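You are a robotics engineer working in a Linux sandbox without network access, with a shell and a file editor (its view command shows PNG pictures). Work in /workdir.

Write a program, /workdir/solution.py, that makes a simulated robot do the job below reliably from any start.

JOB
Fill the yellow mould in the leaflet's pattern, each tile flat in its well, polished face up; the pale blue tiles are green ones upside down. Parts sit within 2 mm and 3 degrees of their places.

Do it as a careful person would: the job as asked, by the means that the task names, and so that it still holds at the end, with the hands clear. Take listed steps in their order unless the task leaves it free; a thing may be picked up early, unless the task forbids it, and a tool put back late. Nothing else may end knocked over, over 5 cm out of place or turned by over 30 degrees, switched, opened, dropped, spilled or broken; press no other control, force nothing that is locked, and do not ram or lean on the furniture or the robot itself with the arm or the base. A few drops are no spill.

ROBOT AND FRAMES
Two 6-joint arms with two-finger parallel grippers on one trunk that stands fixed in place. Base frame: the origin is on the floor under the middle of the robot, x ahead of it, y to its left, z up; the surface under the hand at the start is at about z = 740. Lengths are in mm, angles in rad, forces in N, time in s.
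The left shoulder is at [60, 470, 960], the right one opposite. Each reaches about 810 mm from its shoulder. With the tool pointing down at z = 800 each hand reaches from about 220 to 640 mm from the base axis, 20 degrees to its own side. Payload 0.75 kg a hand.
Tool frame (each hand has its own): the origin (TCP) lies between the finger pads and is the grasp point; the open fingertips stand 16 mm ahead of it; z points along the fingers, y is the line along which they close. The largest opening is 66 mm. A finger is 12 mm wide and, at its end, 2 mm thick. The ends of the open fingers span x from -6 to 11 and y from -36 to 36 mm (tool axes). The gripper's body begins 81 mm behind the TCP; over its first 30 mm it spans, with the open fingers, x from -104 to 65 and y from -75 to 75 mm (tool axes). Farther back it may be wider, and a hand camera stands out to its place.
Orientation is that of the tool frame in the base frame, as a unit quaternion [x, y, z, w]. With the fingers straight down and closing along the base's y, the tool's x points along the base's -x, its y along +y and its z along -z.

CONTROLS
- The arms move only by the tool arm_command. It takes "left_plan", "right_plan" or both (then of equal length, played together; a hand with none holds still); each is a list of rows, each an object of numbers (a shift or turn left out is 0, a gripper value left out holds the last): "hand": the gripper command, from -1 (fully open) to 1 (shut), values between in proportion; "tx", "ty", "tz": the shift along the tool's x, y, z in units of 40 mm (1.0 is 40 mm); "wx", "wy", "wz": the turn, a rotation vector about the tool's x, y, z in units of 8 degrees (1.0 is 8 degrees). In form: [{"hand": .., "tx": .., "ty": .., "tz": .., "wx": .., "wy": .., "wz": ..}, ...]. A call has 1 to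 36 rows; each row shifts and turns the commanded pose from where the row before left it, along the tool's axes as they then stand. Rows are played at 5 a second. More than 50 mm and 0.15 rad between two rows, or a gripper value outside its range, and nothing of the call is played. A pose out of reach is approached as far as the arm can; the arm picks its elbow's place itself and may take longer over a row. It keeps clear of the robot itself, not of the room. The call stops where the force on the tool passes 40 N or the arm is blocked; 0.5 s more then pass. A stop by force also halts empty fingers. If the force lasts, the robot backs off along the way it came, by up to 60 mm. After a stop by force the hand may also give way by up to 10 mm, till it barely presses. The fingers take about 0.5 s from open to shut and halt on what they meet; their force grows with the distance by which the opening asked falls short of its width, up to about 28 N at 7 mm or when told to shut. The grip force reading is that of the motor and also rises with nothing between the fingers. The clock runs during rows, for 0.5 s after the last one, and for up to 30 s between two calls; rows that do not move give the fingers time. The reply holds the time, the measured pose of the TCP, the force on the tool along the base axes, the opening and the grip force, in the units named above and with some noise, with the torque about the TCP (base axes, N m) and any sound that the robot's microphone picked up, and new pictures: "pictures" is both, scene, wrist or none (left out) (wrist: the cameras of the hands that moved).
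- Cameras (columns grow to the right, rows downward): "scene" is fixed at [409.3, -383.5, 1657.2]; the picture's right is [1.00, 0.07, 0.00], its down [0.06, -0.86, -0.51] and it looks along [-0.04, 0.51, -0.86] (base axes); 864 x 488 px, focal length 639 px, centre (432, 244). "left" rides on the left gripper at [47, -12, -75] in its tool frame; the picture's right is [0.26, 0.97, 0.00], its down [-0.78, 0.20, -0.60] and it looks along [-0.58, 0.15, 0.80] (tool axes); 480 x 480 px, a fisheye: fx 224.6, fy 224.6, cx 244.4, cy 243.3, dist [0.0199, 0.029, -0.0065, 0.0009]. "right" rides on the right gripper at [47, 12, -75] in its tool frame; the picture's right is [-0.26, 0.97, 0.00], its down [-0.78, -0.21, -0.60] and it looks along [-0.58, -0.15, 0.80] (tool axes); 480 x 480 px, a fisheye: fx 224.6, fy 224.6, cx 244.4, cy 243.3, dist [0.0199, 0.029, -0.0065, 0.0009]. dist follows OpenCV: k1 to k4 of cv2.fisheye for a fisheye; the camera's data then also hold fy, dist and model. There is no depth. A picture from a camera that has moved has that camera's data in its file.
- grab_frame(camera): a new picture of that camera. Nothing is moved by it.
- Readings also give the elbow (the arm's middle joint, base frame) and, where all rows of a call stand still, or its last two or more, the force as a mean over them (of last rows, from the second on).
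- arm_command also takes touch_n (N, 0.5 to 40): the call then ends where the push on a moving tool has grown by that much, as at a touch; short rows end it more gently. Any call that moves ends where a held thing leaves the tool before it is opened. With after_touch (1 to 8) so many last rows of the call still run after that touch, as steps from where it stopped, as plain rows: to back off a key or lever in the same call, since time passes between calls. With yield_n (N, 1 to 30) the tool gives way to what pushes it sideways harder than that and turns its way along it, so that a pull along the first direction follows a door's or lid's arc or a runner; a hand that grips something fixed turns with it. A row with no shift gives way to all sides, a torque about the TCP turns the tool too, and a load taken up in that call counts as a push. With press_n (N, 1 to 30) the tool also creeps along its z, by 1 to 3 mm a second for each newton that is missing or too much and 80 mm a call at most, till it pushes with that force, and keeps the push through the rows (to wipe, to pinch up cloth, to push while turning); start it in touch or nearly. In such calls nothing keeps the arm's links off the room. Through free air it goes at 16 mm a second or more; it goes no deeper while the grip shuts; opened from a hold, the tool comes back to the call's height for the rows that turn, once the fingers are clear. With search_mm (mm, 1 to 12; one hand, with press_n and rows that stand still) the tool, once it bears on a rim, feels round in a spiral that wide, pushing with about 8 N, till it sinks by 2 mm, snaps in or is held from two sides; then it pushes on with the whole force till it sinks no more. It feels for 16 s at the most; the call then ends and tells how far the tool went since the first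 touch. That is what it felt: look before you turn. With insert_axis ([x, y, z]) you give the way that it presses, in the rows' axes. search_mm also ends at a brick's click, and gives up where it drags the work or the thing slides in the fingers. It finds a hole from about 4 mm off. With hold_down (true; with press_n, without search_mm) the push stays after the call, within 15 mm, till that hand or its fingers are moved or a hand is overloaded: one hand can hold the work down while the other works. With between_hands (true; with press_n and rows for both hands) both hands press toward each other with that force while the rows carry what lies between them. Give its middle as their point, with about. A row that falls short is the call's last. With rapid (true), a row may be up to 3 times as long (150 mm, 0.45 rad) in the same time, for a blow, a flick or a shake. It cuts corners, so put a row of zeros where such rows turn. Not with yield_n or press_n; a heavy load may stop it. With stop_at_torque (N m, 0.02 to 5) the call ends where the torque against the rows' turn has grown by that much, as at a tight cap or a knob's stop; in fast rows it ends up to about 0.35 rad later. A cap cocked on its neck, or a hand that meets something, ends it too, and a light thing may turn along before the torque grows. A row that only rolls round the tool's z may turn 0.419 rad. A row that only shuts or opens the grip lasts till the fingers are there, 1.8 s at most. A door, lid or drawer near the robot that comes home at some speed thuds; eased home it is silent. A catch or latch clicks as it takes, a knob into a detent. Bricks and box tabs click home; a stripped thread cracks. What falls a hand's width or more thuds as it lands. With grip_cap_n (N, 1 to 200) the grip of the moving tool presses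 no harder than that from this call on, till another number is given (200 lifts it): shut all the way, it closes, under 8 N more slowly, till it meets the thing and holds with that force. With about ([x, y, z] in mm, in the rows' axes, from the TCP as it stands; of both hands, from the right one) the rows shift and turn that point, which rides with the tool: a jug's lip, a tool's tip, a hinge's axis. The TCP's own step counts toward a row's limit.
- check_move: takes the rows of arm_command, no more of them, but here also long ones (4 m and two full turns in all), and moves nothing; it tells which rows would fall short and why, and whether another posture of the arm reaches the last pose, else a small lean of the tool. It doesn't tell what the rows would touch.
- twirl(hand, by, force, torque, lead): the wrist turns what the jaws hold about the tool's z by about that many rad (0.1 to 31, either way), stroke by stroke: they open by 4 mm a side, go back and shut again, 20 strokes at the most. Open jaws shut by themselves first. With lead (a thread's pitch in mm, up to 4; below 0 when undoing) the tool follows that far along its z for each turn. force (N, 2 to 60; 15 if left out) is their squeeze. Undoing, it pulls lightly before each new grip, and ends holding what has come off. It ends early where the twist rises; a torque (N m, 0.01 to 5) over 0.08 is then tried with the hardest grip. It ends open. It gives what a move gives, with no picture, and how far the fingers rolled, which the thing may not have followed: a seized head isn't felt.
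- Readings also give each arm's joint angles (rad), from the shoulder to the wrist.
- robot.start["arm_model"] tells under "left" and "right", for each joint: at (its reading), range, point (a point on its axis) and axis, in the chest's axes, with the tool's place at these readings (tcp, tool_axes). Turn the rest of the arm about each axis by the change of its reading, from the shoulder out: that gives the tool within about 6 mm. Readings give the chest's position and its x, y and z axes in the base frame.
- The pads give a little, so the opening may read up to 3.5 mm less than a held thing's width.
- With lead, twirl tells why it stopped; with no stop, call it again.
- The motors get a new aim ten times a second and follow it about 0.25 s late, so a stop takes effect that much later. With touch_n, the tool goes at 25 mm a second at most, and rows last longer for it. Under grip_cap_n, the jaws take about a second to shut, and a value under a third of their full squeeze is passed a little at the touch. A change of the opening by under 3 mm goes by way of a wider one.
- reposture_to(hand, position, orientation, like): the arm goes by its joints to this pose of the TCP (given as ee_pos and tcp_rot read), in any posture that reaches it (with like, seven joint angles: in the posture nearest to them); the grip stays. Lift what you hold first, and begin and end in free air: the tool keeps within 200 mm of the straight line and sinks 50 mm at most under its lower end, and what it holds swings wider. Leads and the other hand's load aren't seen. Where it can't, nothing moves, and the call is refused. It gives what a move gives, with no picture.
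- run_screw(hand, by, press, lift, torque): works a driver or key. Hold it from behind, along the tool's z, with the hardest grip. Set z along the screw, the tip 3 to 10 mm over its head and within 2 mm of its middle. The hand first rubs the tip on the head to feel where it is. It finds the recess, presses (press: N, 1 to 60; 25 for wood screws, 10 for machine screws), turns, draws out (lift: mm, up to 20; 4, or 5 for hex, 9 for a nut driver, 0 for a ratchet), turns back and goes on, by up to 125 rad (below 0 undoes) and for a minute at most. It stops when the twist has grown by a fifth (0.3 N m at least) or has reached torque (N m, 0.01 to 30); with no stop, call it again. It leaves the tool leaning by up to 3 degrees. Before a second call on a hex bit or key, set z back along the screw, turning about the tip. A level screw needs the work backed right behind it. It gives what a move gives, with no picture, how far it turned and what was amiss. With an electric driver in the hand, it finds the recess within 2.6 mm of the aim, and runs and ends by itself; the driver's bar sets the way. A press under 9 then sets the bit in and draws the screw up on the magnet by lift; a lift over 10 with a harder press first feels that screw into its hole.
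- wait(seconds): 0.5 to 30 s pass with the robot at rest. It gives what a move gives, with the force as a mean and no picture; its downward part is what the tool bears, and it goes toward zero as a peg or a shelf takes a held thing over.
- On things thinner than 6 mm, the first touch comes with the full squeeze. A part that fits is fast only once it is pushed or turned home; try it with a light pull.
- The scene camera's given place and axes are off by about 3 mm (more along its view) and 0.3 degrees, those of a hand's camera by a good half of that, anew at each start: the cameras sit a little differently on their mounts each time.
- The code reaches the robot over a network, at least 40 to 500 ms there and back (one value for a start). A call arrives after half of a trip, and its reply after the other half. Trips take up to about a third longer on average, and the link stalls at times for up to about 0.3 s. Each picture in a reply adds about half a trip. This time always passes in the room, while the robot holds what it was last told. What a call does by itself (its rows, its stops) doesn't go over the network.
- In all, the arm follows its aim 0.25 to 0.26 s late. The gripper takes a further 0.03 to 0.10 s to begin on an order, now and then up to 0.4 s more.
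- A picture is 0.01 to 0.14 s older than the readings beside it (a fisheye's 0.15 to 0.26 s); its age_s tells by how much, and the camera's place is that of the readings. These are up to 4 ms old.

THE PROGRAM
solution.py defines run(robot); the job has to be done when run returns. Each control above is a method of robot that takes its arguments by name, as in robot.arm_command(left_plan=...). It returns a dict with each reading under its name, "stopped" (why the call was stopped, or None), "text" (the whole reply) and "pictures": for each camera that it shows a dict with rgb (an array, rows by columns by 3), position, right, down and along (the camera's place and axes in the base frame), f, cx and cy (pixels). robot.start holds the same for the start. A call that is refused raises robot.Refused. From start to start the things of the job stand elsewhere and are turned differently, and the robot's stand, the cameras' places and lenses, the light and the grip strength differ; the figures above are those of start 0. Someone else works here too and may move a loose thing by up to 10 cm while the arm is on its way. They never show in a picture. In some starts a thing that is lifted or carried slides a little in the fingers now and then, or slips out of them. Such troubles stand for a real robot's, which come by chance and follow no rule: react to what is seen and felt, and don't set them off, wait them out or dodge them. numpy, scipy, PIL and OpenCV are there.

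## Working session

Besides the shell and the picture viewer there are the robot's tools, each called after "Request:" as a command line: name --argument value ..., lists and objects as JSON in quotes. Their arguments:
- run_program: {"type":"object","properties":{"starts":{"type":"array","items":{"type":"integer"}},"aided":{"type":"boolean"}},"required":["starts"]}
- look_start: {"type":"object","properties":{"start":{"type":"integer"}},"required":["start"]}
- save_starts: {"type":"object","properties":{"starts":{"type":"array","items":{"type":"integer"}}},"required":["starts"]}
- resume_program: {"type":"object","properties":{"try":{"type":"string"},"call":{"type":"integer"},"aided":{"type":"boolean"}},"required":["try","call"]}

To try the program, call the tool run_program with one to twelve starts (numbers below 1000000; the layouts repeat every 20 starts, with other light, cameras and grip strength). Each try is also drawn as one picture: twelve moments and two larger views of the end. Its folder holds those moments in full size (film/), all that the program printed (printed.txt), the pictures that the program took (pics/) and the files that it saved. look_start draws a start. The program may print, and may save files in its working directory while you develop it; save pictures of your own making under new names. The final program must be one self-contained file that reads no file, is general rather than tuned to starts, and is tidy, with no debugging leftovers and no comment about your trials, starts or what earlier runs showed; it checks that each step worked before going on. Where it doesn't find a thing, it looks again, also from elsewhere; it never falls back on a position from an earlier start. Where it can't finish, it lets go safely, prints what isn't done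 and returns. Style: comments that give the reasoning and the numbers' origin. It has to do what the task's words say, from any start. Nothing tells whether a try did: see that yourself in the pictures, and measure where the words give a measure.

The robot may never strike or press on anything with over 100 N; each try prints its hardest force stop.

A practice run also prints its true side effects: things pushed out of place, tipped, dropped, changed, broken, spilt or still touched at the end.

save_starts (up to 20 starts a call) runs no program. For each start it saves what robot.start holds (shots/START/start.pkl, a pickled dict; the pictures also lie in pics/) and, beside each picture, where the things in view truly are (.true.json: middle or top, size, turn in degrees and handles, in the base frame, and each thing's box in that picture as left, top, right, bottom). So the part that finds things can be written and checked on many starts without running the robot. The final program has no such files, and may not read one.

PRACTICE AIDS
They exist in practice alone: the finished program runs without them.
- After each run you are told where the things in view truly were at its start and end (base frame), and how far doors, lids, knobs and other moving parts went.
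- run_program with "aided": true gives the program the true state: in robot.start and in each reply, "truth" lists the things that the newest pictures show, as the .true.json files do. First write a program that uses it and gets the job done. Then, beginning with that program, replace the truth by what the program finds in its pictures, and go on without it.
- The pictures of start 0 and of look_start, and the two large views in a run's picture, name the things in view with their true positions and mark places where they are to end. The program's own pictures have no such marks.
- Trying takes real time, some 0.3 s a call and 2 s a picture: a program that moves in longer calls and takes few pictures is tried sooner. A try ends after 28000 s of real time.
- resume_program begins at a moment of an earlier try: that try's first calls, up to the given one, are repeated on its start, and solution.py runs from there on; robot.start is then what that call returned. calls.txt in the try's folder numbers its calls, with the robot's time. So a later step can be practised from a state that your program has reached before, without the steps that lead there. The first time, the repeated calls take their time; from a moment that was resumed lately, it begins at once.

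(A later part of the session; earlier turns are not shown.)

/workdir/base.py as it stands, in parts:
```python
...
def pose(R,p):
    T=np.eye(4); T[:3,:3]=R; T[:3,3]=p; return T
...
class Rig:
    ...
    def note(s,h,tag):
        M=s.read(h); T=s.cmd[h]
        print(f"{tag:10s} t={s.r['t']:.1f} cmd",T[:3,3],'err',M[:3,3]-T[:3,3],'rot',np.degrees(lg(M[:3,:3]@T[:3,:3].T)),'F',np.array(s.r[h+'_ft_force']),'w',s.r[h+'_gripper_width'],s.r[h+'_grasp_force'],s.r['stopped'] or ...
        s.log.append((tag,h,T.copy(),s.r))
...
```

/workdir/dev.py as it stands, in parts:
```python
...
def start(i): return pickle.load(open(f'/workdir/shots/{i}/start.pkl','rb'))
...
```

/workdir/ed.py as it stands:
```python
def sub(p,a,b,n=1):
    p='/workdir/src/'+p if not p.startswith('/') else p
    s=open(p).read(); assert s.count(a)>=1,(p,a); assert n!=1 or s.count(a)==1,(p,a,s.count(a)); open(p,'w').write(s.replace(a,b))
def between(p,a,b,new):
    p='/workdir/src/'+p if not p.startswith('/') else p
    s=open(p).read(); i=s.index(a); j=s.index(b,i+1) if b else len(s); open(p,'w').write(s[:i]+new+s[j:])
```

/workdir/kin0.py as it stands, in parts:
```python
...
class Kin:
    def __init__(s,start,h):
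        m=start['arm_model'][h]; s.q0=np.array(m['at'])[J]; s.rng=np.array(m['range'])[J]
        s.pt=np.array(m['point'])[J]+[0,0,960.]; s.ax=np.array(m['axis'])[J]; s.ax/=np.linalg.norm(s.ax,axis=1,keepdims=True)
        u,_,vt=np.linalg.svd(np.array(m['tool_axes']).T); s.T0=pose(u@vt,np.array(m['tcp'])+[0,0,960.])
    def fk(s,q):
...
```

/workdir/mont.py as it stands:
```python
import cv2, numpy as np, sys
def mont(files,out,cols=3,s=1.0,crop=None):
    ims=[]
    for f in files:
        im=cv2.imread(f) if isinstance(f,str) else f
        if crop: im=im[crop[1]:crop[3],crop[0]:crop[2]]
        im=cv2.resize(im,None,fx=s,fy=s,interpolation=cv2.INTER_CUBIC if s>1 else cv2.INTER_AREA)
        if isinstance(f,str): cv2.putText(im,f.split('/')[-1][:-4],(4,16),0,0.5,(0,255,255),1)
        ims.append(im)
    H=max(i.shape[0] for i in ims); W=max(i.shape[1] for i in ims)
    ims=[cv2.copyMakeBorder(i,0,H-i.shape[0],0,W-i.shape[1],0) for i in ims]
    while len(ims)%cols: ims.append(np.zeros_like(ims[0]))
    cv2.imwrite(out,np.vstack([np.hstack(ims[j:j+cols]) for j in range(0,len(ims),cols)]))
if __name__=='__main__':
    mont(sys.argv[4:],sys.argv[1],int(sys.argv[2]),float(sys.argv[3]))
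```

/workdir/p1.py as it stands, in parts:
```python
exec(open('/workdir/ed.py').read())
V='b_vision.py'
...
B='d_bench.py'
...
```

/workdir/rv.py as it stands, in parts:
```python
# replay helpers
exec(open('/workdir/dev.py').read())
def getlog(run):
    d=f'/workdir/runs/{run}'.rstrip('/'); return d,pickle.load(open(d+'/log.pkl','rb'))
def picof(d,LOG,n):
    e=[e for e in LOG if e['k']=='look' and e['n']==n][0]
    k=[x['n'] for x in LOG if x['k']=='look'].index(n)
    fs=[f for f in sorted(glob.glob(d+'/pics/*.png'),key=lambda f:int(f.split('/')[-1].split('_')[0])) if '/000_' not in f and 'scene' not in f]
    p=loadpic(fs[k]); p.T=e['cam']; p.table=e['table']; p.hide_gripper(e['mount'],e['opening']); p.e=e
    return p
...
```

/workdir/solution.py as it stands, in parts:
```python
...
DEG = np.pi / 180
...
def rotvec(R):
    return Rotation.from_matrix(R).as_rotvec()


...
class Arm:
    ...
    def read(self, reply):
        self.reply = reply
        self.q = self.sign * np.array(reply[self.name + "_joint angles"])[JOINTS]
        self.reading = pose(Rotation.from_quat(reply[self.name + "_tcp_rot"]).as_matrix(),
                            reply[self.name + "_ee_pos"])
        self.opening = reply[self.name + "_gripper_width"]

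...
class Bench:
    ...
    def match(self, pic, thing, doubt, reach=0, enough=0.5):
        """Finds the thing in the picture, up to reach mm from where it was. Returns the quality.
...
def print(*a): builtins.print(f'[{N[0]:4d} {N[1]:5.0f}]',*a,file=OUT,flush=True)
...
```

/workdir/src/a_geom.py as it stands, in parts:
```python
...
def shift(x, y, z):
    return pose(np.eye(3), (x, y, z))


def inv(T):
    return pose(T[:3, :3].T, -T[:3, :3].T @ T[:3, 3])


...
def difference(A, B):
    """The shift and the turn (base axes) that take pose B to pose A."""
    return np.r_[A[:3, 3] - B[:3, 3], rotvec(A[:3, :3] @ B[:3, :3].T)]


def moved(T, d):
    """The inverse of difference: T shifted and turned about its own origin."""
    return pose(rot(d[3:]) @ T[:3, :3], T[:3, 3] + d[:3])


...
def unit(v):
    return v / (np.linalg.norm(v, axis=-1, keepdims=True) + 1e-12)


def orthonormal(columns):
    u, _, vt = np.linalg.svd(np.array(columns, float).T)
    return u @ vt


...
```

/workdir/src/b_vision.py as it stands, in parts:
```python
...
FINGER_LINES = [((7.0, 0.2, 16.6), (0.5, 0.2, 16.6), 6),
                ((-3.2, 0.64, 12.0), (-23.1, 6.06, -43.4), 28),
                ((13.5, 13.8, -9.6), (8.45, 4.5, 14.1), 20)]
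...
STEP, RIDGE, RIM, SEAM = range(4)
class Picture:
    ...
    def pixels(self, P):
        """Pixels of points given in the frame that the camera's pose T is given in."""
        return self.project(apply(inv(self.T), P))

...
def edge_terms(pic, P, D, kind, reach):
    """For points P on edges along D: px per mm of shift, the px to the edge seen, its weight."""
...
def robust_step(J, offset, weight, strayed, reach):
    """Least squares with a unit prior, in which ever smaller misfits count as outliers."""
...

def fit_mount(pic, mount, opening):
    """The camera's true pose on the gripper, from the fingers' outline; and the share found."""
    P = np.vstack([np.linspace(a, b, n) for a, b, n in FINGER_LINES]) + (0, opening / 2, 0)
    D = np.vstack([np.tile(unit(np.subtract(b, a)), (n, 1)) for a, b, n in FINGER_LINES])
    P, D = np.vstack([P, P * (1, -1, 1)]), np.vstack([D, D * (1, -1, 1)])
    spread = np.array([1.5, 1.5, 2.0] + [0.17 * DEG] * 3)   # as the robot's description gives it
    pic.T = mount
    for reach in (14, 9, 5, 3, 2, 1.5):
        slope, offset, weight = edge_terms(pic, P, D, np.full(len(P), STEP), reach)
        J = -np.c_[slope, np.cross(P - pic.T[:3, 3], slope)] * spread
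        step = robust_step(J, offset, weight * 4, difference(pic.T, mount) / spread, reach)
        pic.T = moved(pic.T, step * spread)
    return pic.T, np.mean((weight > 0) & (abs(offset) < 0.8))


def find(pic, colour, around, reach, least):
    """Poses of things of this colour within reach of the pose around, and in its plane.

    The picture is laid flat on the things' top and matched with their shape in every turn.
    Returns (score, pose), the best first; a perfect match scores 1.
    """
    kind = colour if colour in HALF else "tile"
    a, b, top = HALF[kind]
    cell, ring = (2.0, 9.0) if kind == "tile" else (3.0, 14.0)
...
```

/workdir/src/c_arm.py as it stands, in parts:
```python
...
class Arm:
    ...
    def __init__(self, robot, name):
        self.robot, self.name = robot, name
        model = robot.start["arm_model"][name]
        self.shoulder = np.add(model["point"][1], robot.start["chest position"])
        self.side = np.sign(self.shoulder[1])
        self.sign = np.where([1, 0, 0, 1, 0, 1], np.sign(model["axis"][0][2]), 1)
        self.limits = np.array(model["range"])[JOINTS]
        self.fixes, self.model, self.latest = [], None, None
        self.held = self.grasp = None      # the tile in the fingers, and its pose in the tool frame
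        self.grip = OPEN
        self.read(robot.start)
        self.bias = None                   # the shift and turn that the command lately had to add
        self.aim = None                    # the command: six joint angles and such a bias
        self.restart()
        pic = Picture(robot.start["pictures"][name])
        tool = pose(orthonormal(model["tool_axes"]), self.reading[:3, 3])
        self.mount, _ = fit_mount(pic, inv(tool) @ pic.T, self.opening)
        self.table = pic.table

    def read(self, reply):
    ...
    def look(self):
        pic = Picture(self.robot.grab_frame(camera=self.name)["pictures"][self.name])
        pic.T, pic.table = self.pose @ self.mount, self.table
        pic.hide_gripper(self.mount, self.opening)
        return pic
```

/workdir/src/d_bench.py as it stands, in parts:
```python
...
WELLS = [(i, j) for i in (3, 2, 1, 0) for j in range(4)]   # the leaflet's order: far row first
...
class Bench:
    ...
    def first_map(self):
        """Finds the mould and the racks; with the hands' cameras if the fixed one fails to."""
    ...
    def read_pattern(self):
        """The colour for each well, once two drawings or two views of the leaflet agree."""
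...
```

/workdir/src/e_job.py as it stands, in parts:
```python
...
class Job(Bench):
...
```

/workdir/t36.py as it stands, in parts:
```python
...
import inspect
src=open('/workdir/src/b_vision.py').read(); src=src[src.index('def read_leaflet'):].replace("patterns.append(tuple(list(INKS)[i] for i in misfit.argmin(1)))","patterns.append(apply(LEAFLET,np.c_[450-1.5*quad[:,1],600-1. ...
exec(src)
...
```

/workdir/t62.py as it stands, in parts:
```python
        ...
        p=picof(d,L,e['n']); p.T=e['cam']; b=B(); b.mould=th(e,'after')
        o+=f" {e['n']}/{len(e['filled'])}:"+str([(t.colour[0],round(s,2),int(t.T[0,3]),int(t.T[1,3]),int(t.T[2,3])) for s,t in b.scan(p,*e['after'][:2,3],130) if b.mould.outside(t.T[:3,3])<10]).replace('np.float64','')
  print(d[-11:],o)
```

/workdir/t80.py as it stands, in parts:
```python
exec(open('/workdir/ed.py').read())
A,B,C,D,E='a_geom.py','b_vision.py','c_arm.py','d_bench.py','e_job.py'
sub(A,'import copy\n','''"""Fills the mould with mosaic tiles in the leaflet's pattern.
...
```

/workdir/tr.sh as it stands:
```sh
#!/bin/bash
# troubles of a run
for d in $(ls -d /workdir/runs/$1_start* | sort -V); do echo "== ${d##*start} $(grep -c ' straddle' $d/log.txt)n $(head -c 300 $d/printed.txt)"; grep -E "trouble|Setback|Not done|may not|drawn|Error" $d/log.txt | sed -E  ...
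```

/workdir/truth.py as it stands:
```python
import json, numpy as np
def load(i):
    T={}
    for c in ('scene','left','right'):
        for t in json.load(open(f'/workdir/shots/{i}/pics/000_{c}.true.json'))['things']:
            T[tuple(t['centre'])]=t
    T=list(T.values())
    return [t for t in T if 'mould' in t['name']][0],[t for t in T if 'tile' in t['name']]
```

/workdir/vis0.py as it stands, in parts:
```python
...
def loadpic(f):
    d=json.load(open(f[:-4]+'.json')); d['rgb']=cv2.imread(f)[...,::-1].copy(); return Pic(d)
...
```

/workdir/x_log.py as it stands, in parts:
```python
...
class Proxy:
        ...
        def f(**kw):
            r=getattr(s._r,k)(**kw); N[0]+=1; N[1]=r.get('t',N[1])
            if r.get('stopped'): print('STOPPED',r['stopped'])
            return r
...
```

```bash
cd /workdir && cp final_033.py solution.py; ./tr.sh 035; grep -B14 "Setback" runs/035_start239/log.txt | cut -c1-150 | head -90; python3 - <<'E'
exec(open('/workdir/rv.py').read())
d,L=getlog('035_start239')
import re
ns=[int(re.match(r'\[ *(\d+)',l).group(1)) for l in open(d+'/log.txt') if 'grip missed' in l]
for e in L:
    if e['k']=='play' and e['n'] in ns: print(e['n'],e['arm'],e['opening'],e['grip'])
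for a in ('left','right'):
    e=[e for e in L if e['k']=='look' and e['arm']==a][0]; print(a,e['mount'][:3,3],rotvec(e['mount'][:3,:3])/DEG)
E
```

```text
== 239 0n 
[ 64 125] the grip missed the tile
[ 194 368] the grip missed the tile
[ 232 452] the grip missed the tile
[ 248 490] the grip missed the tile
[ 287 567] the grip missed the tile
[ 304 605] the grip missed the tile
[ 320 641] the grip missed the tile
[ 336 677] the grip missed the tile
[ 383 786] the grip missed the tile
[ 401 824] the grip missed the tile
[ 419 863] the grip missed the tile
[ 436 904] the grip missed the tile
[ 452 940] the grip missed the tile
[ 452 940] Not done: the grip missed the tile. Still to fill: 3/4, 3/3, 3/2, 3/1, 4/4, 4/3, 4/2, 4/1 (row/colu
== 245 4n 
[ 33 53] drawn [-122.7 30.8 0.0] [ 0.0 0.0 -1.1]
[ 176 290] (left hand): the held thing left the tool
[ 319 531] (left hand): the held thing left the tool
[ 467 769] (left hand): the held thing left the tool
[  52    97]       step [-17.0 -39.2   0.0] miss [-3.3 -4.0  2.6] [-0.1 -0.2 -0.8] F [-14.1  10.7   1.5]
[  53    97]     match mould  10 0.92 [-1.0  0.0  0.0] [ 0.0 -0.0  0.1]
[  53    97]   misfit [0 0] 11.1
[  53    97] (3, 2) green blue False right 0
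[  53    97]   pick
[  56   114]     match blue  30 0.89 [-1.0 -2.9 -2.8] [-0.5  0.2  0.5]
[  56   114]   grip
[  57   116]       step [ -1.8  -0.2 -35.7] miss [ 0.0 -0.7 -0.8] [-0.2  0.2 -0.3] F [-4.1 -4.5  3.4]
[  58   118]       step [-0.0  0.7  0.8] miss [ 0.4 -0.3 -0.8] [-0.1  0.1  0.0] F [ 4.2  6.7 -4.3]
[  59   119]       step [-0.4  0.3  0.8] miss [ 0.6  0.2 -0.5] [-0.0  0.0  0.0] F [10.5 12.1 -3.5]
[  60   119]     match blue  0 0.70 [1.1 2.3 0.7] [-0.2  0.1  0.1]
[  61   121]       step [0.5 2.1 1.2] miss [ 1.5 -0.3  1.1] [ 0.4 -0.4 -0.1] F [ -9.1 -11.6   2.8]
[  62   123]       step [-1.5  0.3 -1.1] miss [ 1.2 -0.5  0.6] [ 0.0 -0.2 -0.3] F [ -9.1 -13.1   1.5]
[  63   123]     match blue  0 0.72 [ 0.3 -0.4  0.3] [-0.1  0.0 -0.2]
[  64   125] Setback: the grip missed the tile
--
[ 183   344]     match mould  0 0.79 [-1.0  0.7 -0.1] [ 0.0  0.0 -0.2]
[ 183   344]    state [ 0.4 -0.1] h -3.6 [-0.1 -0.1  0.3] depth 4.8
[ 183   344]   let_go
[ 185   348]       step [ 0.0  0.0 25.0] miss [-0.9  0.7 -0.7] [0.3 0.3 0.1] F [-1.0  0.3 -4.9]
[ 186   349]       step [-16.9 -37.8   0.0] miss [-2.6 -1.6 -0.3] [-0.2 -0.1 -0.3] F [-9.3  8.7  1.6]
[ 187   349]     match mould  10 0.94 [-0.7  0.6  0.2] [ 0.1 -0.2  0.1]
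[ 187   349]   misfit [0 0] 11.1
[ 187   349] (2, 2) red red True right -5
[ 187   349]   pick
[ 190   363]     match red  30 0.97 [-7.8  0.4  0.5] [-0.1 -0.1 -0.1]
[ 190   363]   grip
[ 191   365]       step [ -7.9   0.9 -33.3] miss [ 0.6 -0.8  1.0] [ 0.0 -0.1  0.2] F [1.9 0.3 4.0]
[ 192   366]       step [-0.6  0.8 -1.0] miss [ 0.5 -0.8  0.1] [-0.1 -0.1 -0.3] F [6.6 5.1 0.5]
[ 193   366]     match red  0 0.82 [0.1 0.1 0.2] [ 0.1  0.1 -0.0]
[ 194   368] Setback: the grip missed the tile
--
[ 221   426]     match mould  0 0.77 [-0.0  0.5 -0.4] [ 0.0 -0.0 -0.0]
[ 221   426]    state [0.4 0.3] h -2.2 [-0.1  0.5 -0.1] depth 6.1
[ 221   426]   let_go
[ 223   430]       step [ 0.0  0.0 25.0] miss [-0.6  0.5  0.3] [ 0.2  0.2 -0.1] F [ 1.0  0.0 -6.3]
[ 224   431]       step [-17.7 -37.6   0.0] miss [-3.3 -2.2 -0.1] [-0.0 -0.0 -0.4] F [-8.4  8.7  2.3]
[ 225   431]     match mould  10 0.86 [-1.1  0.3  0.1] [-0.0 -0.1  0.0]
[ 225   431]   misfit [0 0] 11.1
[ 225   431] (2, 3) green green True right 5
[ 225   431]   pick
[ 228   446]     match green  30 0.97 [-2.9  1.6  0.7] [-0.2  0.1  0.6]
[ 228   446]   grip
[ 229   448]       step [ -2.5   4.2 -27.9] miss [1.7 1.2 1.5] [ 0.1 -0.3 -0.3] F [-6.5 -7.1  2.7]
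[ 230   449]       step [-1.7 -1.2 -1.5] miss [1.4 1.1 0.6] [ 0.1 -0.3 -0.3] F [ 3.8  4.1 -0.8]
[ 231   449]     match green  0 0.90 [0.2 0.2 0.4] [-0.1  0.1  0.1]
[ 232   452] Setback: the grip missed the tile
--
[ 235   456]   survey
[ 238   463]     match mould  60 0.69 [ 1.1 -5.0 -0.1] [ 0.1 -0.0 -0.2]
[ 238   463]   scan [('b', 1.13, 458, 356), ('c', 1.99, 361, -57), ('c', 1.99, 361, -57)]
[ 240   467]     match rack  60 1.00 [-0.4 -0.1  0.1] [-0.2  0.1  0.0]
[ 240   467]   scan [('g', 1.83, 468, 359), ('c', 2.0, 381, 439), ('c', 2.0, 381, 439)]
[ 243   475]     match rack  60 0.99 [ 0.2  0.6 -0.0] [ 0.1 -0.1 -0.0]
[ 243   475]   scan [('r', 1.93, 530, -142), ('r', 1.67, 527, -56), ('g', 1.99, 447, -146), ('g', 1.93, 366, -149), ('b', 1.98, 283, -65), ('b', 1.97,
[ 243   475]   loose 9 [('c', 381, 439, 760.0), ('c', 361, -57, 760.0), ('g', 447, -146, 760.0), ('b', 283, -65, 760.0), ('b', 287, -153, 760.0), ('r'
[ 243   475] (2, 3) green blue False right 0
[ 243   475]   pick
[ 245   486]     match blue  30 0.94 [ 2.6 -0.9 -0.6] [-0.4  0.2  0.9]
[ 245   486]   grip
[ 246   488]       step [  2.3   0.9 -33.5] miss [-1.1  0.8  0.3] [-0.2  0.1 -0.0] F [-5.5 -7.2  2.7]
[ 247   488]     match blue  0 0.63 [0.4 1.4 0.5] [0.0 0.1 0.1]
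[ 248   490] Setback: the grip missed the tile
--
[ 277   546]     match green held 0 0.62 [-0.7 -0.2  0.5] [ 0.3 -0.9 -0.3]
[ 277   546]     match mould  0 0.94 [-0.3  0.2  0.1] [ 0.0 -0.1  0.2]
[ 277   546]    state [0.3 0.3] h -3.0 [ 0.1 -1.0 -0.5] depth 5.9
[ 277   546]   let_go
[ 279   549]       step [ 0.0  0.0 25.0] miss [-1.2 -0.1 -0.2] [-0.0  0.2  0.0] F [-1.8  0.6 -6.7]
[ 280   551]       step [29.4 53.7  0.0] miss [0.6 1.9 0.3] [-0.0 -0.1  0.4] F [-5.9  2.1  2.0]
[ 281   551]     match mould  10 0.76 [ 0.9 -2.0 -1.9] [ 0.3 -0.8  0.1]
[ 281   551]   misfit [0 0] 1.11
[ 281   551] (1, 0) green blue False right 0
[ 281   551]   pick
[ 284   563]     match blue  30 0.90 [ 0.7  1.6 -0.4] [ 0.1 -0.2  0.8]
[ 284   563]   grip
[ 285   565]       step [ -0.5   2.3 -30.1] miss [ 0.7 -1.8 -0.3] [-0.1 -0.3 -0.2] F [1.1 1.2 2.6]
[ 286   565]     match blue  0 0.77 [-0.4  0.1  0.7] [ 0.1 -0.1  0.4]
[ 287   567] Setback: the grip missed the tile
--
[ 293   579]     match mould  60 0.72 [-2.6  1.3  0.1] [ 0.1  0.1 -0.1]
[ 293   579]   scan [('c', 1.99, 361, -57), ('c', 1.99, 361, -57)]
[ 295   584]     match rack  60 0.98 [ 0.1 -0.4  0.2] [-0.1  0.0  0.1]
[ 295   584]   scan [('c', 2.0, 381, 439), ('c', 1.99, 381, 439)]
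[ 298   591]     match rack  60 0.99 [-0.1 -0.3  0.3] [-0.0  0.1  0.0]
[ 298   591]   scan [('r', 1.98, 530, -142), ('r', 1.69, 527, -57), ('g', 1.99, 447, -146), ('b', 1.99, 303, -83), ('g', 1.98, 366, -150), ('b', 1.97,
[ 298   591]   loose 8 [('c', 381, 439, 760.0), ('g', 447, -146, 760.0), ('c', 361, -57, 760.0), ('b', 303, -83, None), ('r', 530, -142, 760.0), ('g',
[ 298   591] (1, 0) green blue False right 0
[ 298   591]   pick
[ 300   600]     match blue  30 0.90 [-3.6  2.6  1.9] [2.3 0.4 1.2]
64 right 0.2 25.6
194 right 0.0 24.6
232 right 0.1 25.4
248 right 0.0 25.0
287 right 0.0 26.0
304 right 0.1 23.6
320 right 0.0 24.9
336 right 0.2 25.8
383 right 0.1 25.8
401 right 0.2 25.9
419 right 0.0 25.6
436 right 0.0 24.3
452 right 0.2 24.1
left [ 45.34 -12.84 -72.74] [-31.31 -23.91  72.45]
right [ 43.23  14.25 -78.13] [-25.51 -33.51 101.52]
```

```bash
cd /workdir && cat > t92.py <<'E'
exec(open('/workdir/rv.py').read())
def fingers(opening):
    P = np.vstack([np.linspace(a, b, n) for a, b, n in FINGER_LINES]) + (0, opening / 2, 0)
    return np.vstack([P, P * (1, -1, 1)])
def draw(p,mount,opening,label,z=3):
    p.T=mount; im=cv2.resize(np.clip(p.rgb[...,::-1]*1.5,0,255).astype(np.uint8),None,fx=z,fy=z,interpolation=cv2.INTER_CUBIC)
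    for u in p.pixels(fingers(opening)): cv2.circle(im,tuple(int(((a+.5)*z-.5)*16) for a in u),16,(255,255,0),-1,cv2.LINE_AA,4)
    im=im[150*z:440*z,60*z:420*z].copy(); cv2.putText(im,label,(5,25),0,0.8,(255,255,255),2); return im
if __name__=='__main__':
    d,L=getlog('035_start239'); looks=[e for e in L if e['k']=='look' and e['arm']=='right']
    p=loadpic(d+'/pics/000_right.png'); m=looks[0]['mount']
    ims=[draw(p,m,66,'start')]
    print(fit_mount(p,m,66)[1])
    for e in looks[:12]:
        q=picof(d,L,e['n']); q.usable[:]=1
        M,s=fit_mount(q,m,e['opening']); print(e['n'],e['opening'],M[:3,3],round(s,2))
    e=looks[0]; ims.append(draw(picof(d,L,e['n']),m,e['opening'],str(e['n'])))
    mont(ims,'v/a.png',2,0.75)
E
python3 t92.py
```

```text
0.6759259259259259
12 65.9 [ 41.75  11.2  -71.31] 0.98
56 65.9 [ 41.69  11.08 -71.32] 0.98
60 65.9 [ 41.4   11.46 -71.86] 0.89
63 65.9 [ 41.43  11.42 -71.89] 0.93
75 66.0 [ 41.73  11.11 -71.53] 0.96
122 66.0 [ 41.67  11.22 -71.65] 1.0
127 66.0 [ 41.57  11.25 -71.97] 0.99
130 66.0 [ 41.57  11.24 -71.94] 1.0
135 47.0 [ 41.47  12.21 -72.66] 0.76
190 63.7 [ 41.51  11.41 -71.33] 0.93
193 63.7 [ 41.51  11.33 -71.39] 0.97
205 66.0 [ 41.75  11.1  -71.49] 0.99
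```

View /workdir/v/a.png

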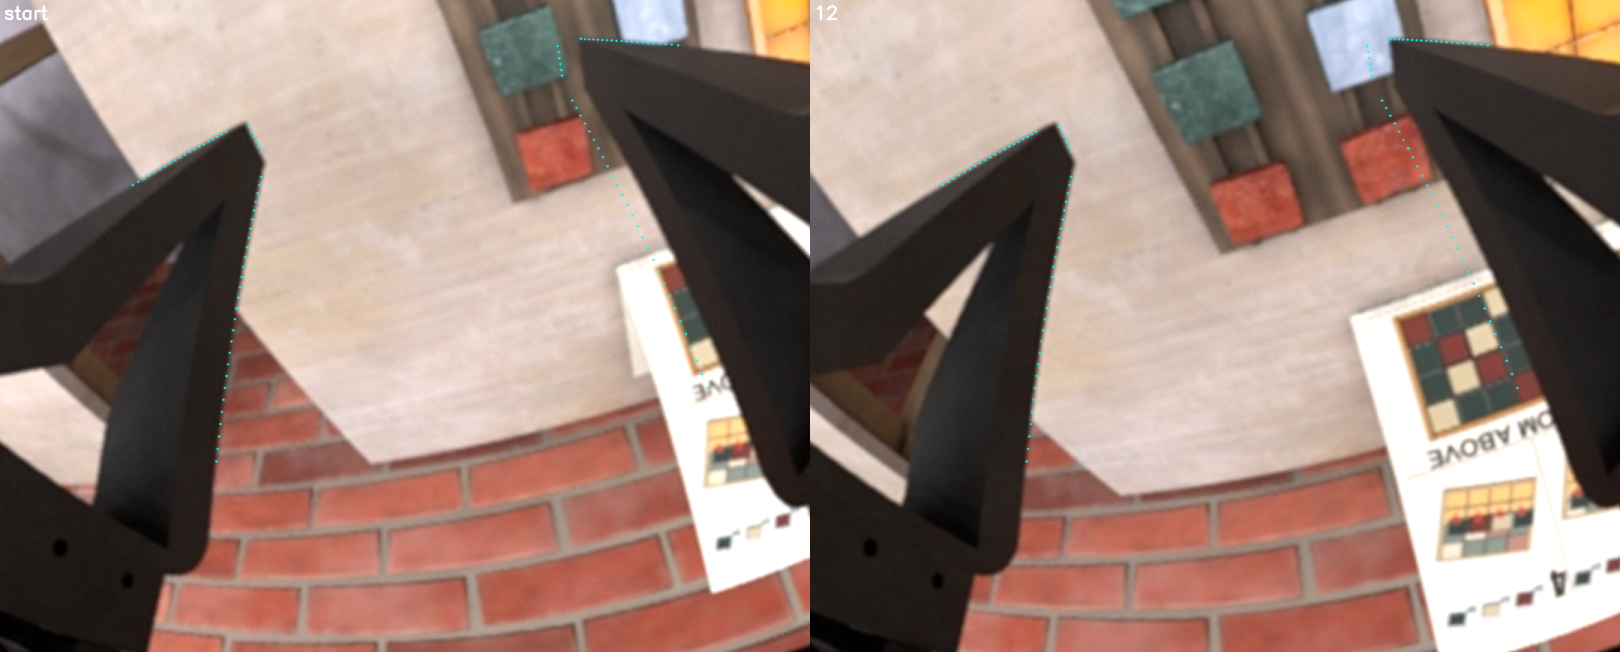

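Request:
save_starts --starts '[1000,1001,1002,1003,1004,1005,1006,1007,1008,1009,1010,1011,1012,1013,1014,1015,1016,1017,1018,1019]'

```text
shots/1000: start.pkl, pics/000_scene.true.json, pics/000_right.true.json, pics/000_left.true.json
shots/1001: start.pkl, pics/000_scene.true.json, pics/000_right.true.json, pics/000_left.true.json
shots/1002: start.pkl, pics/000_scene.true.json, pics/000_right.true.json, pics/000_left.true.json
shots/1003: start.pkl, pics/000_scene.true.json, pics/000_right.true.json, pics/000_left.true.json
shots/1004: start.pkl, pics/000_scene.true.json, pics/000_right.true.json, pics/000_left.true.json
shots/1005: start.pkl, pics/000_scene.true.json, pics/000_right.true.json, pics/000_left.true.json
shots/1006: start.pkl, pics/000_scene.true.json, pics/000_right.true.json, pics/000_left.true.json
shots/1007: start.pkl, pics/000_scene.true.json, pics/000_right.true.json, pics/000_left.true.json
shots/1008: start.pkl, pics/000_scene.true.json, pics/000_right.true.json, pics/000_left.true.json
shots/1009: start.pkl, pics/000_scene.true.json, pics/000_right.true.json, pics/000_left.true.json
shots/1010: start.pkl, pics/000_scene.true.json, pics/000_right.true.json, pics/000_left.true.json
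shots/1011: start.pkl, pics/000_scene.true.json, pics/000_right.true.json, pics/000_left.true.json
shots/1012: start.pkl, pics/000_scene.true.json, pics/000_right.true.json, pics/000_left.true.json
shots/1013: start.pkl, pics/000_scene.true.json, pics/000_right.true.json, pics/000_left.true.json
shots/1014: start.pkl, pics/000_scene.true.json, pics/000_right.true.json, pics/000_left.true.json
shots/1015: start.pkl, pics/000_scene.true.json, pics/000_right.true.json, pics/000_left.true.json
shots/1016: start.pkl, pics/000_scene.true.json, pics/000_right.true.json, pics/000_left.true.json
shots/1017: start.pkl, pics/000_scene.true.json, pics/000_right.true.json, pics/000_left.true.json
shots/1018: start.pkl, pics/000_scene.true.json, pics/000_right.true.json, pics/000_left.true.json
shots/1019: start.pkl, pics/000_scene.true.json, pics/000_right.true.json, pics/000_left.true.json
```

Request:
save_starts --starts '[1020,1021,1022,1023,1024,1025,1026,1027,1028,1029,1030,1031,1032,1033,1034,1035,1036,1037,1038,1039]'

```text
shots/1020: start.pkl, pics/000_scene.true.json, pics/000_right.true.json, pics/000_left.true.json
shots/1021: start.pkl, pics/000_scene.true.json, pics/000_right.true.json, pics/000_left.true.json
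shots/1022: start.pkl, pics/000_scene.true.json, pics/000_right.true.json, pics/000_left.true.json
shots/1023: start.pkl, pics/000_scene.true.json, pics/000_right.true.json, pics/000_left.true.json
shots/1024: start.pkl, pics/000_scene.true.json, pics/000_right.true.json, pics/000_left.true.json
shots/1025: start.pkl, pics/000_scene.true.json, pics/000_right.true.json, pics/000_left.true.json
shots/1026: start.pkl, pics/000_scene.true.json, pics/000_right.true.json, pics/000_left.true.json
shots/1027: start.pkl, pics/000_scene.true.json, pics/000_right.true.json, pics/000_left.true.json
shots/1028: start.pkl, pics/000_scene.true.json, pics/000_right.true.json, pics/000_left.true.json
shots/1029: start.pkl, pics/000_scene.true.json, pics/000_right.true.json, pics/000_left.true.json
shots/1030: start.pkl, pics/000_scene.true.json, pics/000_right.true.json, pics/000_left.true.json
shots/1031: start.pkl, pics/000_scene.true.json, pics/000_right.true.json, pics/000_left.true.json
shots/1032: start.pkl, pics/000_scene.true.json, pics/000_right.true.json, pics/000_left.true.json
shots/1033: start.pkl, pics/000_scene.true.json, pics/000_right.true.json, pics/000_left.true.json
shots/1034: start.pkl, pics/000_scene.true.json, pics/000_right.true.json, pics/000_left.true.json
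shots/1035: start.pkl, pics/000_scene.true.json, pics/000_right.true.json, pics/000_left.true.json
shots/1036: start.pkl, pics/000_scene.true.json, pics/000_right.true.json, pics/000_left.true.json
shots/1037: start.pkl, pics/000_scene.true.json, pics/000_right.true.json, pics/000_left.true.json
shots/1038: start.pkl, pics/000_scene.true.json, pics/000_right.true.json, pics/000_left.true.json
shots/1039: start.pkl, pics/000_scene.true.json, pics/000_right.true.json, pics/000_left.true.json
```

Request:
save_starts --starts '[239,245,237,130,127,108,204,1047,1048,1049,1050,1051,1052,1053,1054,1055,1056,1057,1058,1059]'

```text
shots/239: start.pkl, pics/000_scene.true.json, pics/000_right.true.json, pics/000_left.true.json
shots/245: start.pkl, pics/000_scene.true.json, pics/000_right.true.json, pics/000_left.true.json
shots/237: start.pkl, pics/000_scene.true.json, pics/000_right.true.json, pics/000_left.true.json
shots/130: start.pkl, pics/000_scene.true.json, pics/000_right.true.json, pics/000_left.true.json
shots/127: start.pkl, pics/000_scene.true.json, pics/000_right.true.json, pics/000_left.true.json
shots/108: start.pkl, pics/000_scene.true.json, pics/000_right.true.json, pics/000_left.true.json
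shots/204: start.pkl, pics/000_scene.true.json, pics/000_right.true.json, pics/000_left.true.json
shots/1047: start.pkl, pics/000_scene.true.json, pics/000_right.true.json, pics/000_left.true.json
shots/1048: start.pkl, pics/000_scene.true.json, pics/000_right.true.json, pics/000_left.true.json
shots/1049: start.pkl, pics/000_scene.true.json, pics/000_right.true.json, pics/000_left.true.json
shots/1050: start.pkl, pics/000_scene.true.json, pics/000_right.true.json, pics/000_left.true.json
shots/1051: start.pkl, pics/000_scene.true.json, pics/000_right.true.json, pics/000_left.true.json
shots/1052: start.pkl, pics/000_scene.true.json, pics/000_right.true.json, pics/000_left.true.json
shots/1053: start.pkl, pics/000_scene.true.json, pics/000_right.true.json, pics/000_left.true.json
shots/1054: start.pkl, pics/000_scene.true.json, pics/000_right.true.json, pics/000_left.true.json
shots/1055: start.pkl, pics/000_scene.true.json, pics/000_right.true.json, pics/000_left.true.json
shots/1056: start.pkl, pics/000_scene.true.json, pics/000_right.true.json, pics/000_left.true.json
shots/1057: start.pkl, pics/000_scene.true.json, pics/000_right.true.json, pics/000_left.true.json
shots/1058: start.pkl, pics/000_scene.true.json, pics/000_right.true.json, pics/000_left.true.json
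shots/1059: start.pkl, pics/000_scene.true.json, pics/000_right.true.json, pics/000_left.true.json
```

```bash
cd /workdir && cat > t93.py <<'E'
exec(open('/workdir/dev.py').read())
import os
old_fit=fit_mount
def new_fit(pic, mount, opening):
    P = np.vstack([np.linspace(a, b, n) for a, b, n in FINGER_LINES]) + (0, opening / 2, 0)
    D = np.vstack([np.tile(unit(np.subtract(b, a)), (n, 1)) for a, b, n in FINGER_LINES])
    P, D = np.vstack([P, P * (1, -1, 1)]), np.vstack([D, D * (1, -1, 1)])
    spread = np.array([1.5, 1.5, 2.0] + [0.17 * DEG] * 3)
    fits=[]
    for guess in [(0,0,0),*itertools.product((-3,3),repeat=3)]:
        pic.T = shift(*guess)@mount
        for reach in (14, 9, 5, 3, 2, 1.5):
            slope, offset, weight = edge_terms(pic, P, D, np.full(len(P), STEP), reach)
            J = -np.c_[slope, np.cross(P - pic.T[:3, 3], slope)] * spread
            step = robust_step(J, offset, weight * 4, difference(pic.T, mount) / spread, reach)
            pic.T = moved(pic.T, step * spread)
        fits.append((np.mean((weight > 0) & (abs(offset) < 0.8)),pic.T))
    s,T=max(fits,key=lambda f:f[0]); return T,s,sum(np.linalg.norm(T[:3,3]-F[:3,3])<0.5 for _,F in fits)
R=[]
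for i in sorted(map(int,os.listdir('shots'))):
    try: S=start(i)
    except Exception as e: print(i,e); continue
    for a in ('left','right'):
        pic=Picture(S['pictures'][a]); tool=pose(orthonormal(S['arm_model'][a]['tool_axes']),S[a+'_ee_pos']); g=inv(tool)@pic.T; o=S[a+'_gripper_width']
        A,s=old_fit(pic,g,o); t0=time.time(); B,u,k=new_fit(pic,g,o); dt=time.time()-t0; d=np.linalg.norm(A[:3,3]-B[:3,3]); R.append((s,u,d,k,*(B[:3,3]-g[:3,3])))
        if s<0.88 or d>0.3 or k<4 or i in (245,237,130,127,108,204): print(i,a,round(s,2),round(u,2),k,A[:3,3]-g[:3,3],B[:3,3]-g[:3,3],g[:3,3])
R=np.array(R); print(len(R),dt); print(np.percentile(R,[0,2,10,50,90,100],axis=0)); print(R[:,4:].std(0))
E
OMP_NUM_THREADS=1 python3 t93.py
```

```text
108 left 0.97 0.97 9 [-0.2   0.31  0.33] [-0.2   0.31  0.33] [ 46.15 -13.19 -74.54]
108 right 0.96 0.96 5 [ 5.25 -0.44  0.08] [ 5.25 -0.44  0.08] [ 46.09  11.67 -76.5 ]
127 left 0.98 0.98 7 [-2.38  0.62 -0.1 ] [-2.38  0.62 -0.1 ] [ 47.96 -13.3  -74.36]
127 right 0.99 0.99 9 [0.33 0.66 1.34] [0.33 0.66 1.34] [ 48.03  11.83 -76.75]
130 left 0.99 0.99 7 [-1.54  3.44 -0.37] [-1.54  3.44 -0.37] [ 47.25 -13.31 -74.51]
130 right 0.98 0.98 9 [-0.64  1.13 -0.27] [-0.64  1.13 -0.27] [ 47.63  11.35 -76.27]
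204 left 0.99 0.99 8 [-0.5  2.3 -1.6] [-0.5  2.3 -1.6] [ 47.77 -13.33 -74.66]
204 right 0.99 0.99 9 [-1.68  1.45  0.29] [-1.68  1.45  0.29] [ 47.7   11.52 -76.46]
237 left 0.99 0.99 8 [0.33 2.42 0.34] [0.33 2.42 0.34] [ 46.74 -13.34 -74.47]
237 right 0.97 0.97 9 [0.11 0.8  2.28] [0.11 0.8  2.28] [ 46.93  11.33 -76.6 ]
239 right 0.72 0.96 4 [-3.53  1.91 -2.13] [-5.06 -1.41  4.41] [ 46.76  12.34 -76.  ]
245 left 1.0 1.0 9 [-2.01  0.28  1.26] [-2.01  0.28  1.26] [ 46.42 -11.99 -74.62]
245 right 0.96 0.96 9 [-0.94  0.14  0.9 ] [-0.94  0.14  0.9 ] [ 46.14  13.03 -76.59]
1001 left 0.73 0.98 4 [-0.71  0.95 -4.79] [-1.82  3.27  0.19] [ 47.79 -13.3  -74.64]
160 0.18126249313354492
[[ 0.72  0.93  0.    4.   -5.06 -2.74 -5.59]
 [ 0.93  0.93  0.    5.   -3.39 -1.93 -3.7 ]
 [ 0.95  0.96  0.    7.   -2.02 -1.44 -2.27]
 [ 0.98  0.98  0.    9.   -0.36  0.26  0.01]
 [ 1.    1.    0.    9.    1.68  2.01  2.52]
 [ 1.    1.    7.5   9.    5.25  3.51  6.11]]
[1.54 1.28 1.95]
```

```bash
cd /workdir && python3 - <<'E'
exec(open('/workdir/ed.py').read())
between('b_vision.py','def fit_mount(','def find(pic','''def fit_mount(pic, mount, opening):
    """The camera's true pose on the gripper, from the fingers' outline; and the share found.

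    An edge of something behind a finger can catch the fit, so it begins from several guesses.
    """
    P = np.vstack([np.linspace(a, b, n) for a, b, n in FINGER_LINES]) + (0, opening / 2, 0)
    D = np.vstack([np.tile(unit(np.subtract(b, a)), (n, 1)) for a, b, n in FINGER_LINES])
    P, D = np.vstack([P, P * (1, -1, 1)]), np.vstack([D, D * (1, -1, 1)])
    spread = np.array([1.5, 1.5, 2.0] + [0.17 * DEG] * 3)   # as the robot's description gives it
    fits = []
    for guess in [(0, 0, 0), *itertools.product((-3, 3), repeat=3)]:
        pic.T = shift(*guess) @ mount
        for reach in (14, 9, 5, 3, 2, 1.5):
            slope, offset, weight = edge_terms(pic, P, D, np.full(len(P), STEP), reach)
            J = -np.c_[slope, np.cross(P - pic.T[:3, 3], slope)] * spread
            step = robust_step(J, offset, weight * 4, difference(pic.T, mount) / spread, reach)
            pic.T = moved(pic.T, step * spread)
        fits.append((pic.T, np.mean((weight > 0) & (abs(offset) < 0.8))))
    return max(fits, key=lambda found: found[1])


''')
sub('c_arm.py',"""        self.mount, _ = fit_mount(pic, inv(tool) @ pic.T, self.opening)
        self.table = pic.table
""","""        self.mount = self.given_mount = inv(tool) @ pic.T
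        self.mount_share = 0
        self.measure_mount(pic)
        self.table = pic.table

    def measure_mount(self, pic):
        \"\"\"Finds the camera's pose on the gripper, until a picture has shown it beyond doubt.\"\"\"
        if self.mount_share < 0.9 and self.opening > 55:      # a true fit finds 0.93 or more
            mount, share = fit_mount(pic, self.given_mount, self.opening)
            if share > self.mount_share:
                self.mount, self.mount_share = mount, share
""")
sub('c_arm.py',"""        pic.T, pic.table = self.pose @ self.mount, self.table
""","""        self.measure_mount(pic)
        pic.T, pic.table = self.pose @ self.mount, self.table
""")
E
cat > t94.py <<'E'
exec(open('/workdir/dev.py').read())
import os
class R:
    class Refused(Exception): pass
    def __getattr__(s,k): raise KeyError(k)
errs=[]
for i in sorted(map(int,os.listdir('shots')))[int(sys.argv[1])::2]:
    r=R(); r.start=start(i); b=Job(r); msg=[]
    try: b.first_map()
    except KeyError: msg.append('needs views for map')
    tr=[t for t in json.load(open(f'shots/{i}/pics/000_scene.true.json'))['things'] if 'mould' in t['name']] if 0 else None
    try:
        p=b.read_pattern(); s=''.join(p[w][0].upper() for w in WELLS)
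        if s!='CGGRGCRGGRCGRGGC': msg.append('PATTERN '+s)
    except KeyError: msg.append('needs views for pattern')
    except AttributeError: msg.append('no mould')
    print(i,i%20,b.mould.T[:2,3].round() if b.mould else None,[r.T[:2,3].round() for r in b.racks],[round(a.mount_share,2) for a in b.arms],msg,flush=True)
E
export OMP_NUM_THREADS=1; python3 t94.py 0 > o1.txt 2>&1 & python3 t94.py 1 > o2.txt 2>&1; wait; cat o1.txt o2.txt | sed 's/np.float64//g; s/array//g' | sort -k2,2n -k1,1n | cut -c1-140
```

```text
0 0 [413. 212.] [([448., -68.]), ([463., 504.])] [(0.96), (0.99)] []
1000 0 [408. 210.] [([445., -68.]), ([457., 501.])] [(0.94), (0.99)] []
1020 0 [414. 219.] [([449., -63.]), ([466., 511.])] [(0.99), (0.99)] []
1 1 [493. 102.] [([426., 399.]), ([ 472., -153.])] [(0.98), (1.0)] []
1001 1 [490.  90.] [([422., 391.]), ([ 468., -165.])] [(0.98), (0.98)] []
1021 1 [492. 116.] [([ 471., -142.]), ([424., 412.])] [(0.98), (0.96)] []
2 2 [371.  59.] [([ 425., -204.]), ([428., 357.])] [(0.97), (1.0)] ['needs views for pattern']
1002 2 [363.  62.] [([ 420., -199.]), ([421., 360.])] [(0.99), (0.97)] []
1022 2 [356.  60.] [([414., 357.]), ([ 411., -203.])] [(0.99), (0.99)] []
3 3 [550. 116.] [([ 512., -197.]), ([545., 395.])] [(0.99), (1.0)] []
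1003 3 [549. 119.] [([ 509., -191.]), ([543., 399.])] [(0.98), (0.98)] []
1023 3 [543. 130.] [([ 505., -183.]), ([537., 411.])] [(0.96), (0.97)] []
4 4 [433. 109.] [([ 381., -154.]), ([433., 399.])] [(0.96), (0.97)] []
204 4 [423. 105.] [([425., 393.])] [(0.99), (0.99)] ['needs views for map']
1004 4 [432. 110.] [([ 379., -155.]), ([433., 400.])] [(0.97), (0.97)] ['needs views for pattern']
1024 4 [429. 109.] [([ 374., -156.]), ([431., 400.])] [(0.98), (1.0)] ['needs views for pattern']
5 5 [519. -11.] [([521., 298.]), ([ 459., -242.])] [(0.96), (0.96)] []
245 5 [521. -12.] [([523., 295.]), ([ 460., -242.])] [(1.0), (0.96)] []
1005 5 [524. -18.] [([528., 289.]), ([ 463., -248.])] [(0.98), (0.98)] []
1025 5 [530. -12.] [([531., 297.]), ([ 468., -241.])] [(1.0), (1.0)] []
6 6 [547.  98.] [([536., 401.]), ([ 538., -183.])] [(0.98), (1.0)] []
1006 6 [540.  98.] [([ 531., -186.]), ([529., 398.])] [(1.0), (0.93)] []
1026 6 None [([520., 407.]), ([ 521., -177.])] [(1.0), (1.0)] ['needs views for map', 'no mould']
7 7 [419. 123.] [([496., 363.]), ([ 462., -168.])] [(0.99), (0.98)] []
127 7 [419. 137.] [([ 461., -155.]), ([494., 376.])] [(0.98), (0.99)] []
1007 7 [419. 122.] [([ 463., -167.]), ([495., 360.])] [(0.99), (0.95)] []
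1027 7 [410. 121.] [([489., 360.]), ([ 450., -169.])] [(0.94), (0.94)] []
1047 7 [415. 120.] [([491., 361.]), ([ 459., -172.])] [(0.98), (1.0)] []
8 8 [399. 113.] [([ 425., -143.]), ([378., 453.])] [(1.0), (0.96)] []
108 8 [407. 111.] [([384., 456.]), ([ 434., -147.])] [(0.97), (0.96)] []
1008 8 [412. 105.] [([389., 450.]), ([ 440., -153.])] [(0.97), (0.97)] []
1028 8 [412. 108.] [([389., 453.]), ([ 435., -150.])] [(0.97), (0.97)] []
1048 8 [401. 119.] [([ 428., -139.]), ([380., 460.])] [(0.96), (0.99)] []
9 9 [412. 107.] [([ 398., -148.]), ([430., 383.])] [(0.99), (1.0)] []
1009 9 [402. 115.] [([ 387., -140.]), ([419., 390.])] [(0.98), (0.93)] []
1029 9 [403. 117.] [([ 388., -135.]), ([423., 392.])] [(0.97), (0.98)] []
1049 9 [403. 113.] [([ 389., -139.]), ([422., 389.])] [(0.96), (0.95)] []
10 10 [463.  86.] [([550., 368.]), ([ 538., -206.])] [(0.99), (0.96)] []
130 10 [459.  87.] [([545., 366.]), ([ 533., -205.])] [(0.99), (0.98)] []
1010 10 [452.  95.] [([541., 371.]), ([ 525., -195.])] [(0.98), (1.0)] []
1030 10 [453.  84.] [([542., 361.]), ([ 526., -209.])] [(0.99), (0.98)] []
1050 10 [455.  98.] [([543., 374.]), ([ 529., -192.])] [(0.99), (0.99)] []
11 11 [342. 210.] [([406., 455.]), ([439., -47.])] [(0.99), (1.0)] []
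1011 11 [322. 222.] [([389., 464.]), ([421., -32.])] [(0.97), (1.0)] []
1031 11 [331. 209.] [([397., 453.]), ([429., -46.])] [(0.93), (1.0)] []
1051 11 [336. 214.] [([434., -41.]), ([400., 458.])] [(0.93), (0.94)] []
12 12 [427. 238.] [([428., -78.]), ([435., 485.])] [(1.0), (1.0)] []
1012 12 [434. 227.] [([442., 475.]), ([435., -87.])] [(0.97), (0.96)] []
1032 12 [426. 233.] [([435., 479.]), ([428., -82.])] [(0.99), (0.97)] []
1052 12 [431. 231.] [([438., 480.]), ([434., -83.])] [(0.98), (0.98)] []
13 13 [496. 205.] [([532., 494.]), ([474., -66.])] [(0.99), (0.98)] []
1013 13 [486. 212.] [([523., 501.]), ([465., -59.])] [(0.98), (1.0)] []
1033 13 [475. 214.] [([517., 494.]), ([458., -66.])] [(0.94), (0.97)] []
1053 13 [489. 210.] [([525., 497.]), ([470., -60.])] [(0.96), (1.0)] []
14 14 [411. 213.] [([365., 462.]), ([407., -81.])] [(0.95), (0.96)] []
1014 14 [398. 226.] [([354., 468.]), ([398., -67.])] [(0.95), (0.99)] []
1034 14 [397. 226.] [([398., -65.])] [(1.0), (0.96)] ['needs views for map']
1054 14 [405. 228.] [([406., -63.]), ([361., 469.])] [(0.99), (0.97)] []
15 15 [409.  19.] [([390., 339.]), ([ 399., -226.])] [(0.97), (0.97)] ['needs views for pattern']
1015 15 [408.  19.] [([ 398., -225.]), ([389., 340.])] [(1.0), (0.97)] []
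1035 15 [403.  20.] [([ 394., -222.]), ([385., 341.])] [(0.98), (0.95)] []
1055 15 [408.  26.] [([389., 349.]), ([ 396., -217.])] [(0.99), (0.98)] ['needs views for pattern']
16 16 [424. 197.] [([425., 431.]), ([ 463., -106.])] [(0.96), (1.0)] []
1016 16 [416. 195.] [([418., 429.]), ([ 453., -107.])] [(1.0), (0.96)] []
1036 16 [417. 200.] [([417., 436.]), ([ 454., -104.])] [(0.99), (1.0)] []
1056 16 [419. 196.] [([419., 434.]), ([ 455., -106.])] [(1.0), (0.99)] []
17 17 [402. 101.] [([427., 334.]), ([ 420., -256.])] [(0.98), (1.0)] []
237 17 [400.  97.] [([423., 332.]), ([ 419., -261.])] [(0.99), (0.97)] []
1017 17 [406.  99.] [([ 428., -256.]), ([428., 333.])] [(0.97), (0.99)] []
1037 17 [401.  94.] [([425., 329.]), ([ 419., -263.])] [(1.0), (0.98)] []
1057 17 None [([ 418., -249.]), ([418., 314.])] [(0.97), (1.0)] ['needs views for map', 'no mould']
18 18 None [([ 358., -125.])] [(0.97), (1.0)] ['needs views for map', 'no mould']
1018 18 None [([368., 444.])] [(0.99), (0.99)] ['needs views for map', 'no mould']
1038 18 None [([363., 455.])] [(0.95), (0.96)] ['needs views for map', 'no mould']
1058 18 [356. 144.] [([371., 447.]), ([ 367., -139.])] [(0.96), (1.0)] []
19 19 [431. 149.] [([407., -89.]), ([423., 411.])] [(0.98), (0.98)] []
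239 19 [432. 133.] [([423., 401.]), ([ 404., -108.])] [(0.97), (0.96)] []
1019 19 [437. 136.] [([428., 403.])] [(0.99), (0.97)] ['needs views for map']
1039 19 [430. 150.] [([405., -88.])] [(0.96), (0.96)] ['needs views for map']
1059 19 [425. 149.] [([418., 412.]), ([398., -90.])] [(0.97), (0.99)] []
```

```bash
cd /workdir && cat > seq.py <<'E'
import sys,glob,cv2,numpy as np
# seq.py dir first last [step]: plain pictures of a try
d=sys.argv[1]; num=lambda f:int(f.split('/')[-1].split('_')[0])
fs=[f for f in sorted(glob.glob(f'runs/{d}/pics/*.png'),key=num) if int(sys.argv[2])<=num(f)<=int(sys.argv[3]) and 'scene' not in f][::int(sys.argv[4]) if len(sys.argv)>4 else 1]
cols=int(sys.argv[5]) if len(sys.argv)>5 else 9; w=1620//cols; ims=[]
for f in fs:
    im=cv2.resize(cv2.imread(f)[0:360,60:420],(w,w),interpolation=cv2.INTER_AREA); cv2.putText(im,f.split('/')[-1][:-4][:6],(3,14),0,0.5,(255,255,255),2); ims.append(im)
while len(ims)%cols: ims.append(ims[0]*0)
print(len(fs)); cv2.imwrite('v/a.png',np.vstack([np.hstack(ims[i:i+cols]) for i in range(0,len(ims),cols)]))
E
python3 seq.py 034_start245 1 300 2
```

```text
35
```

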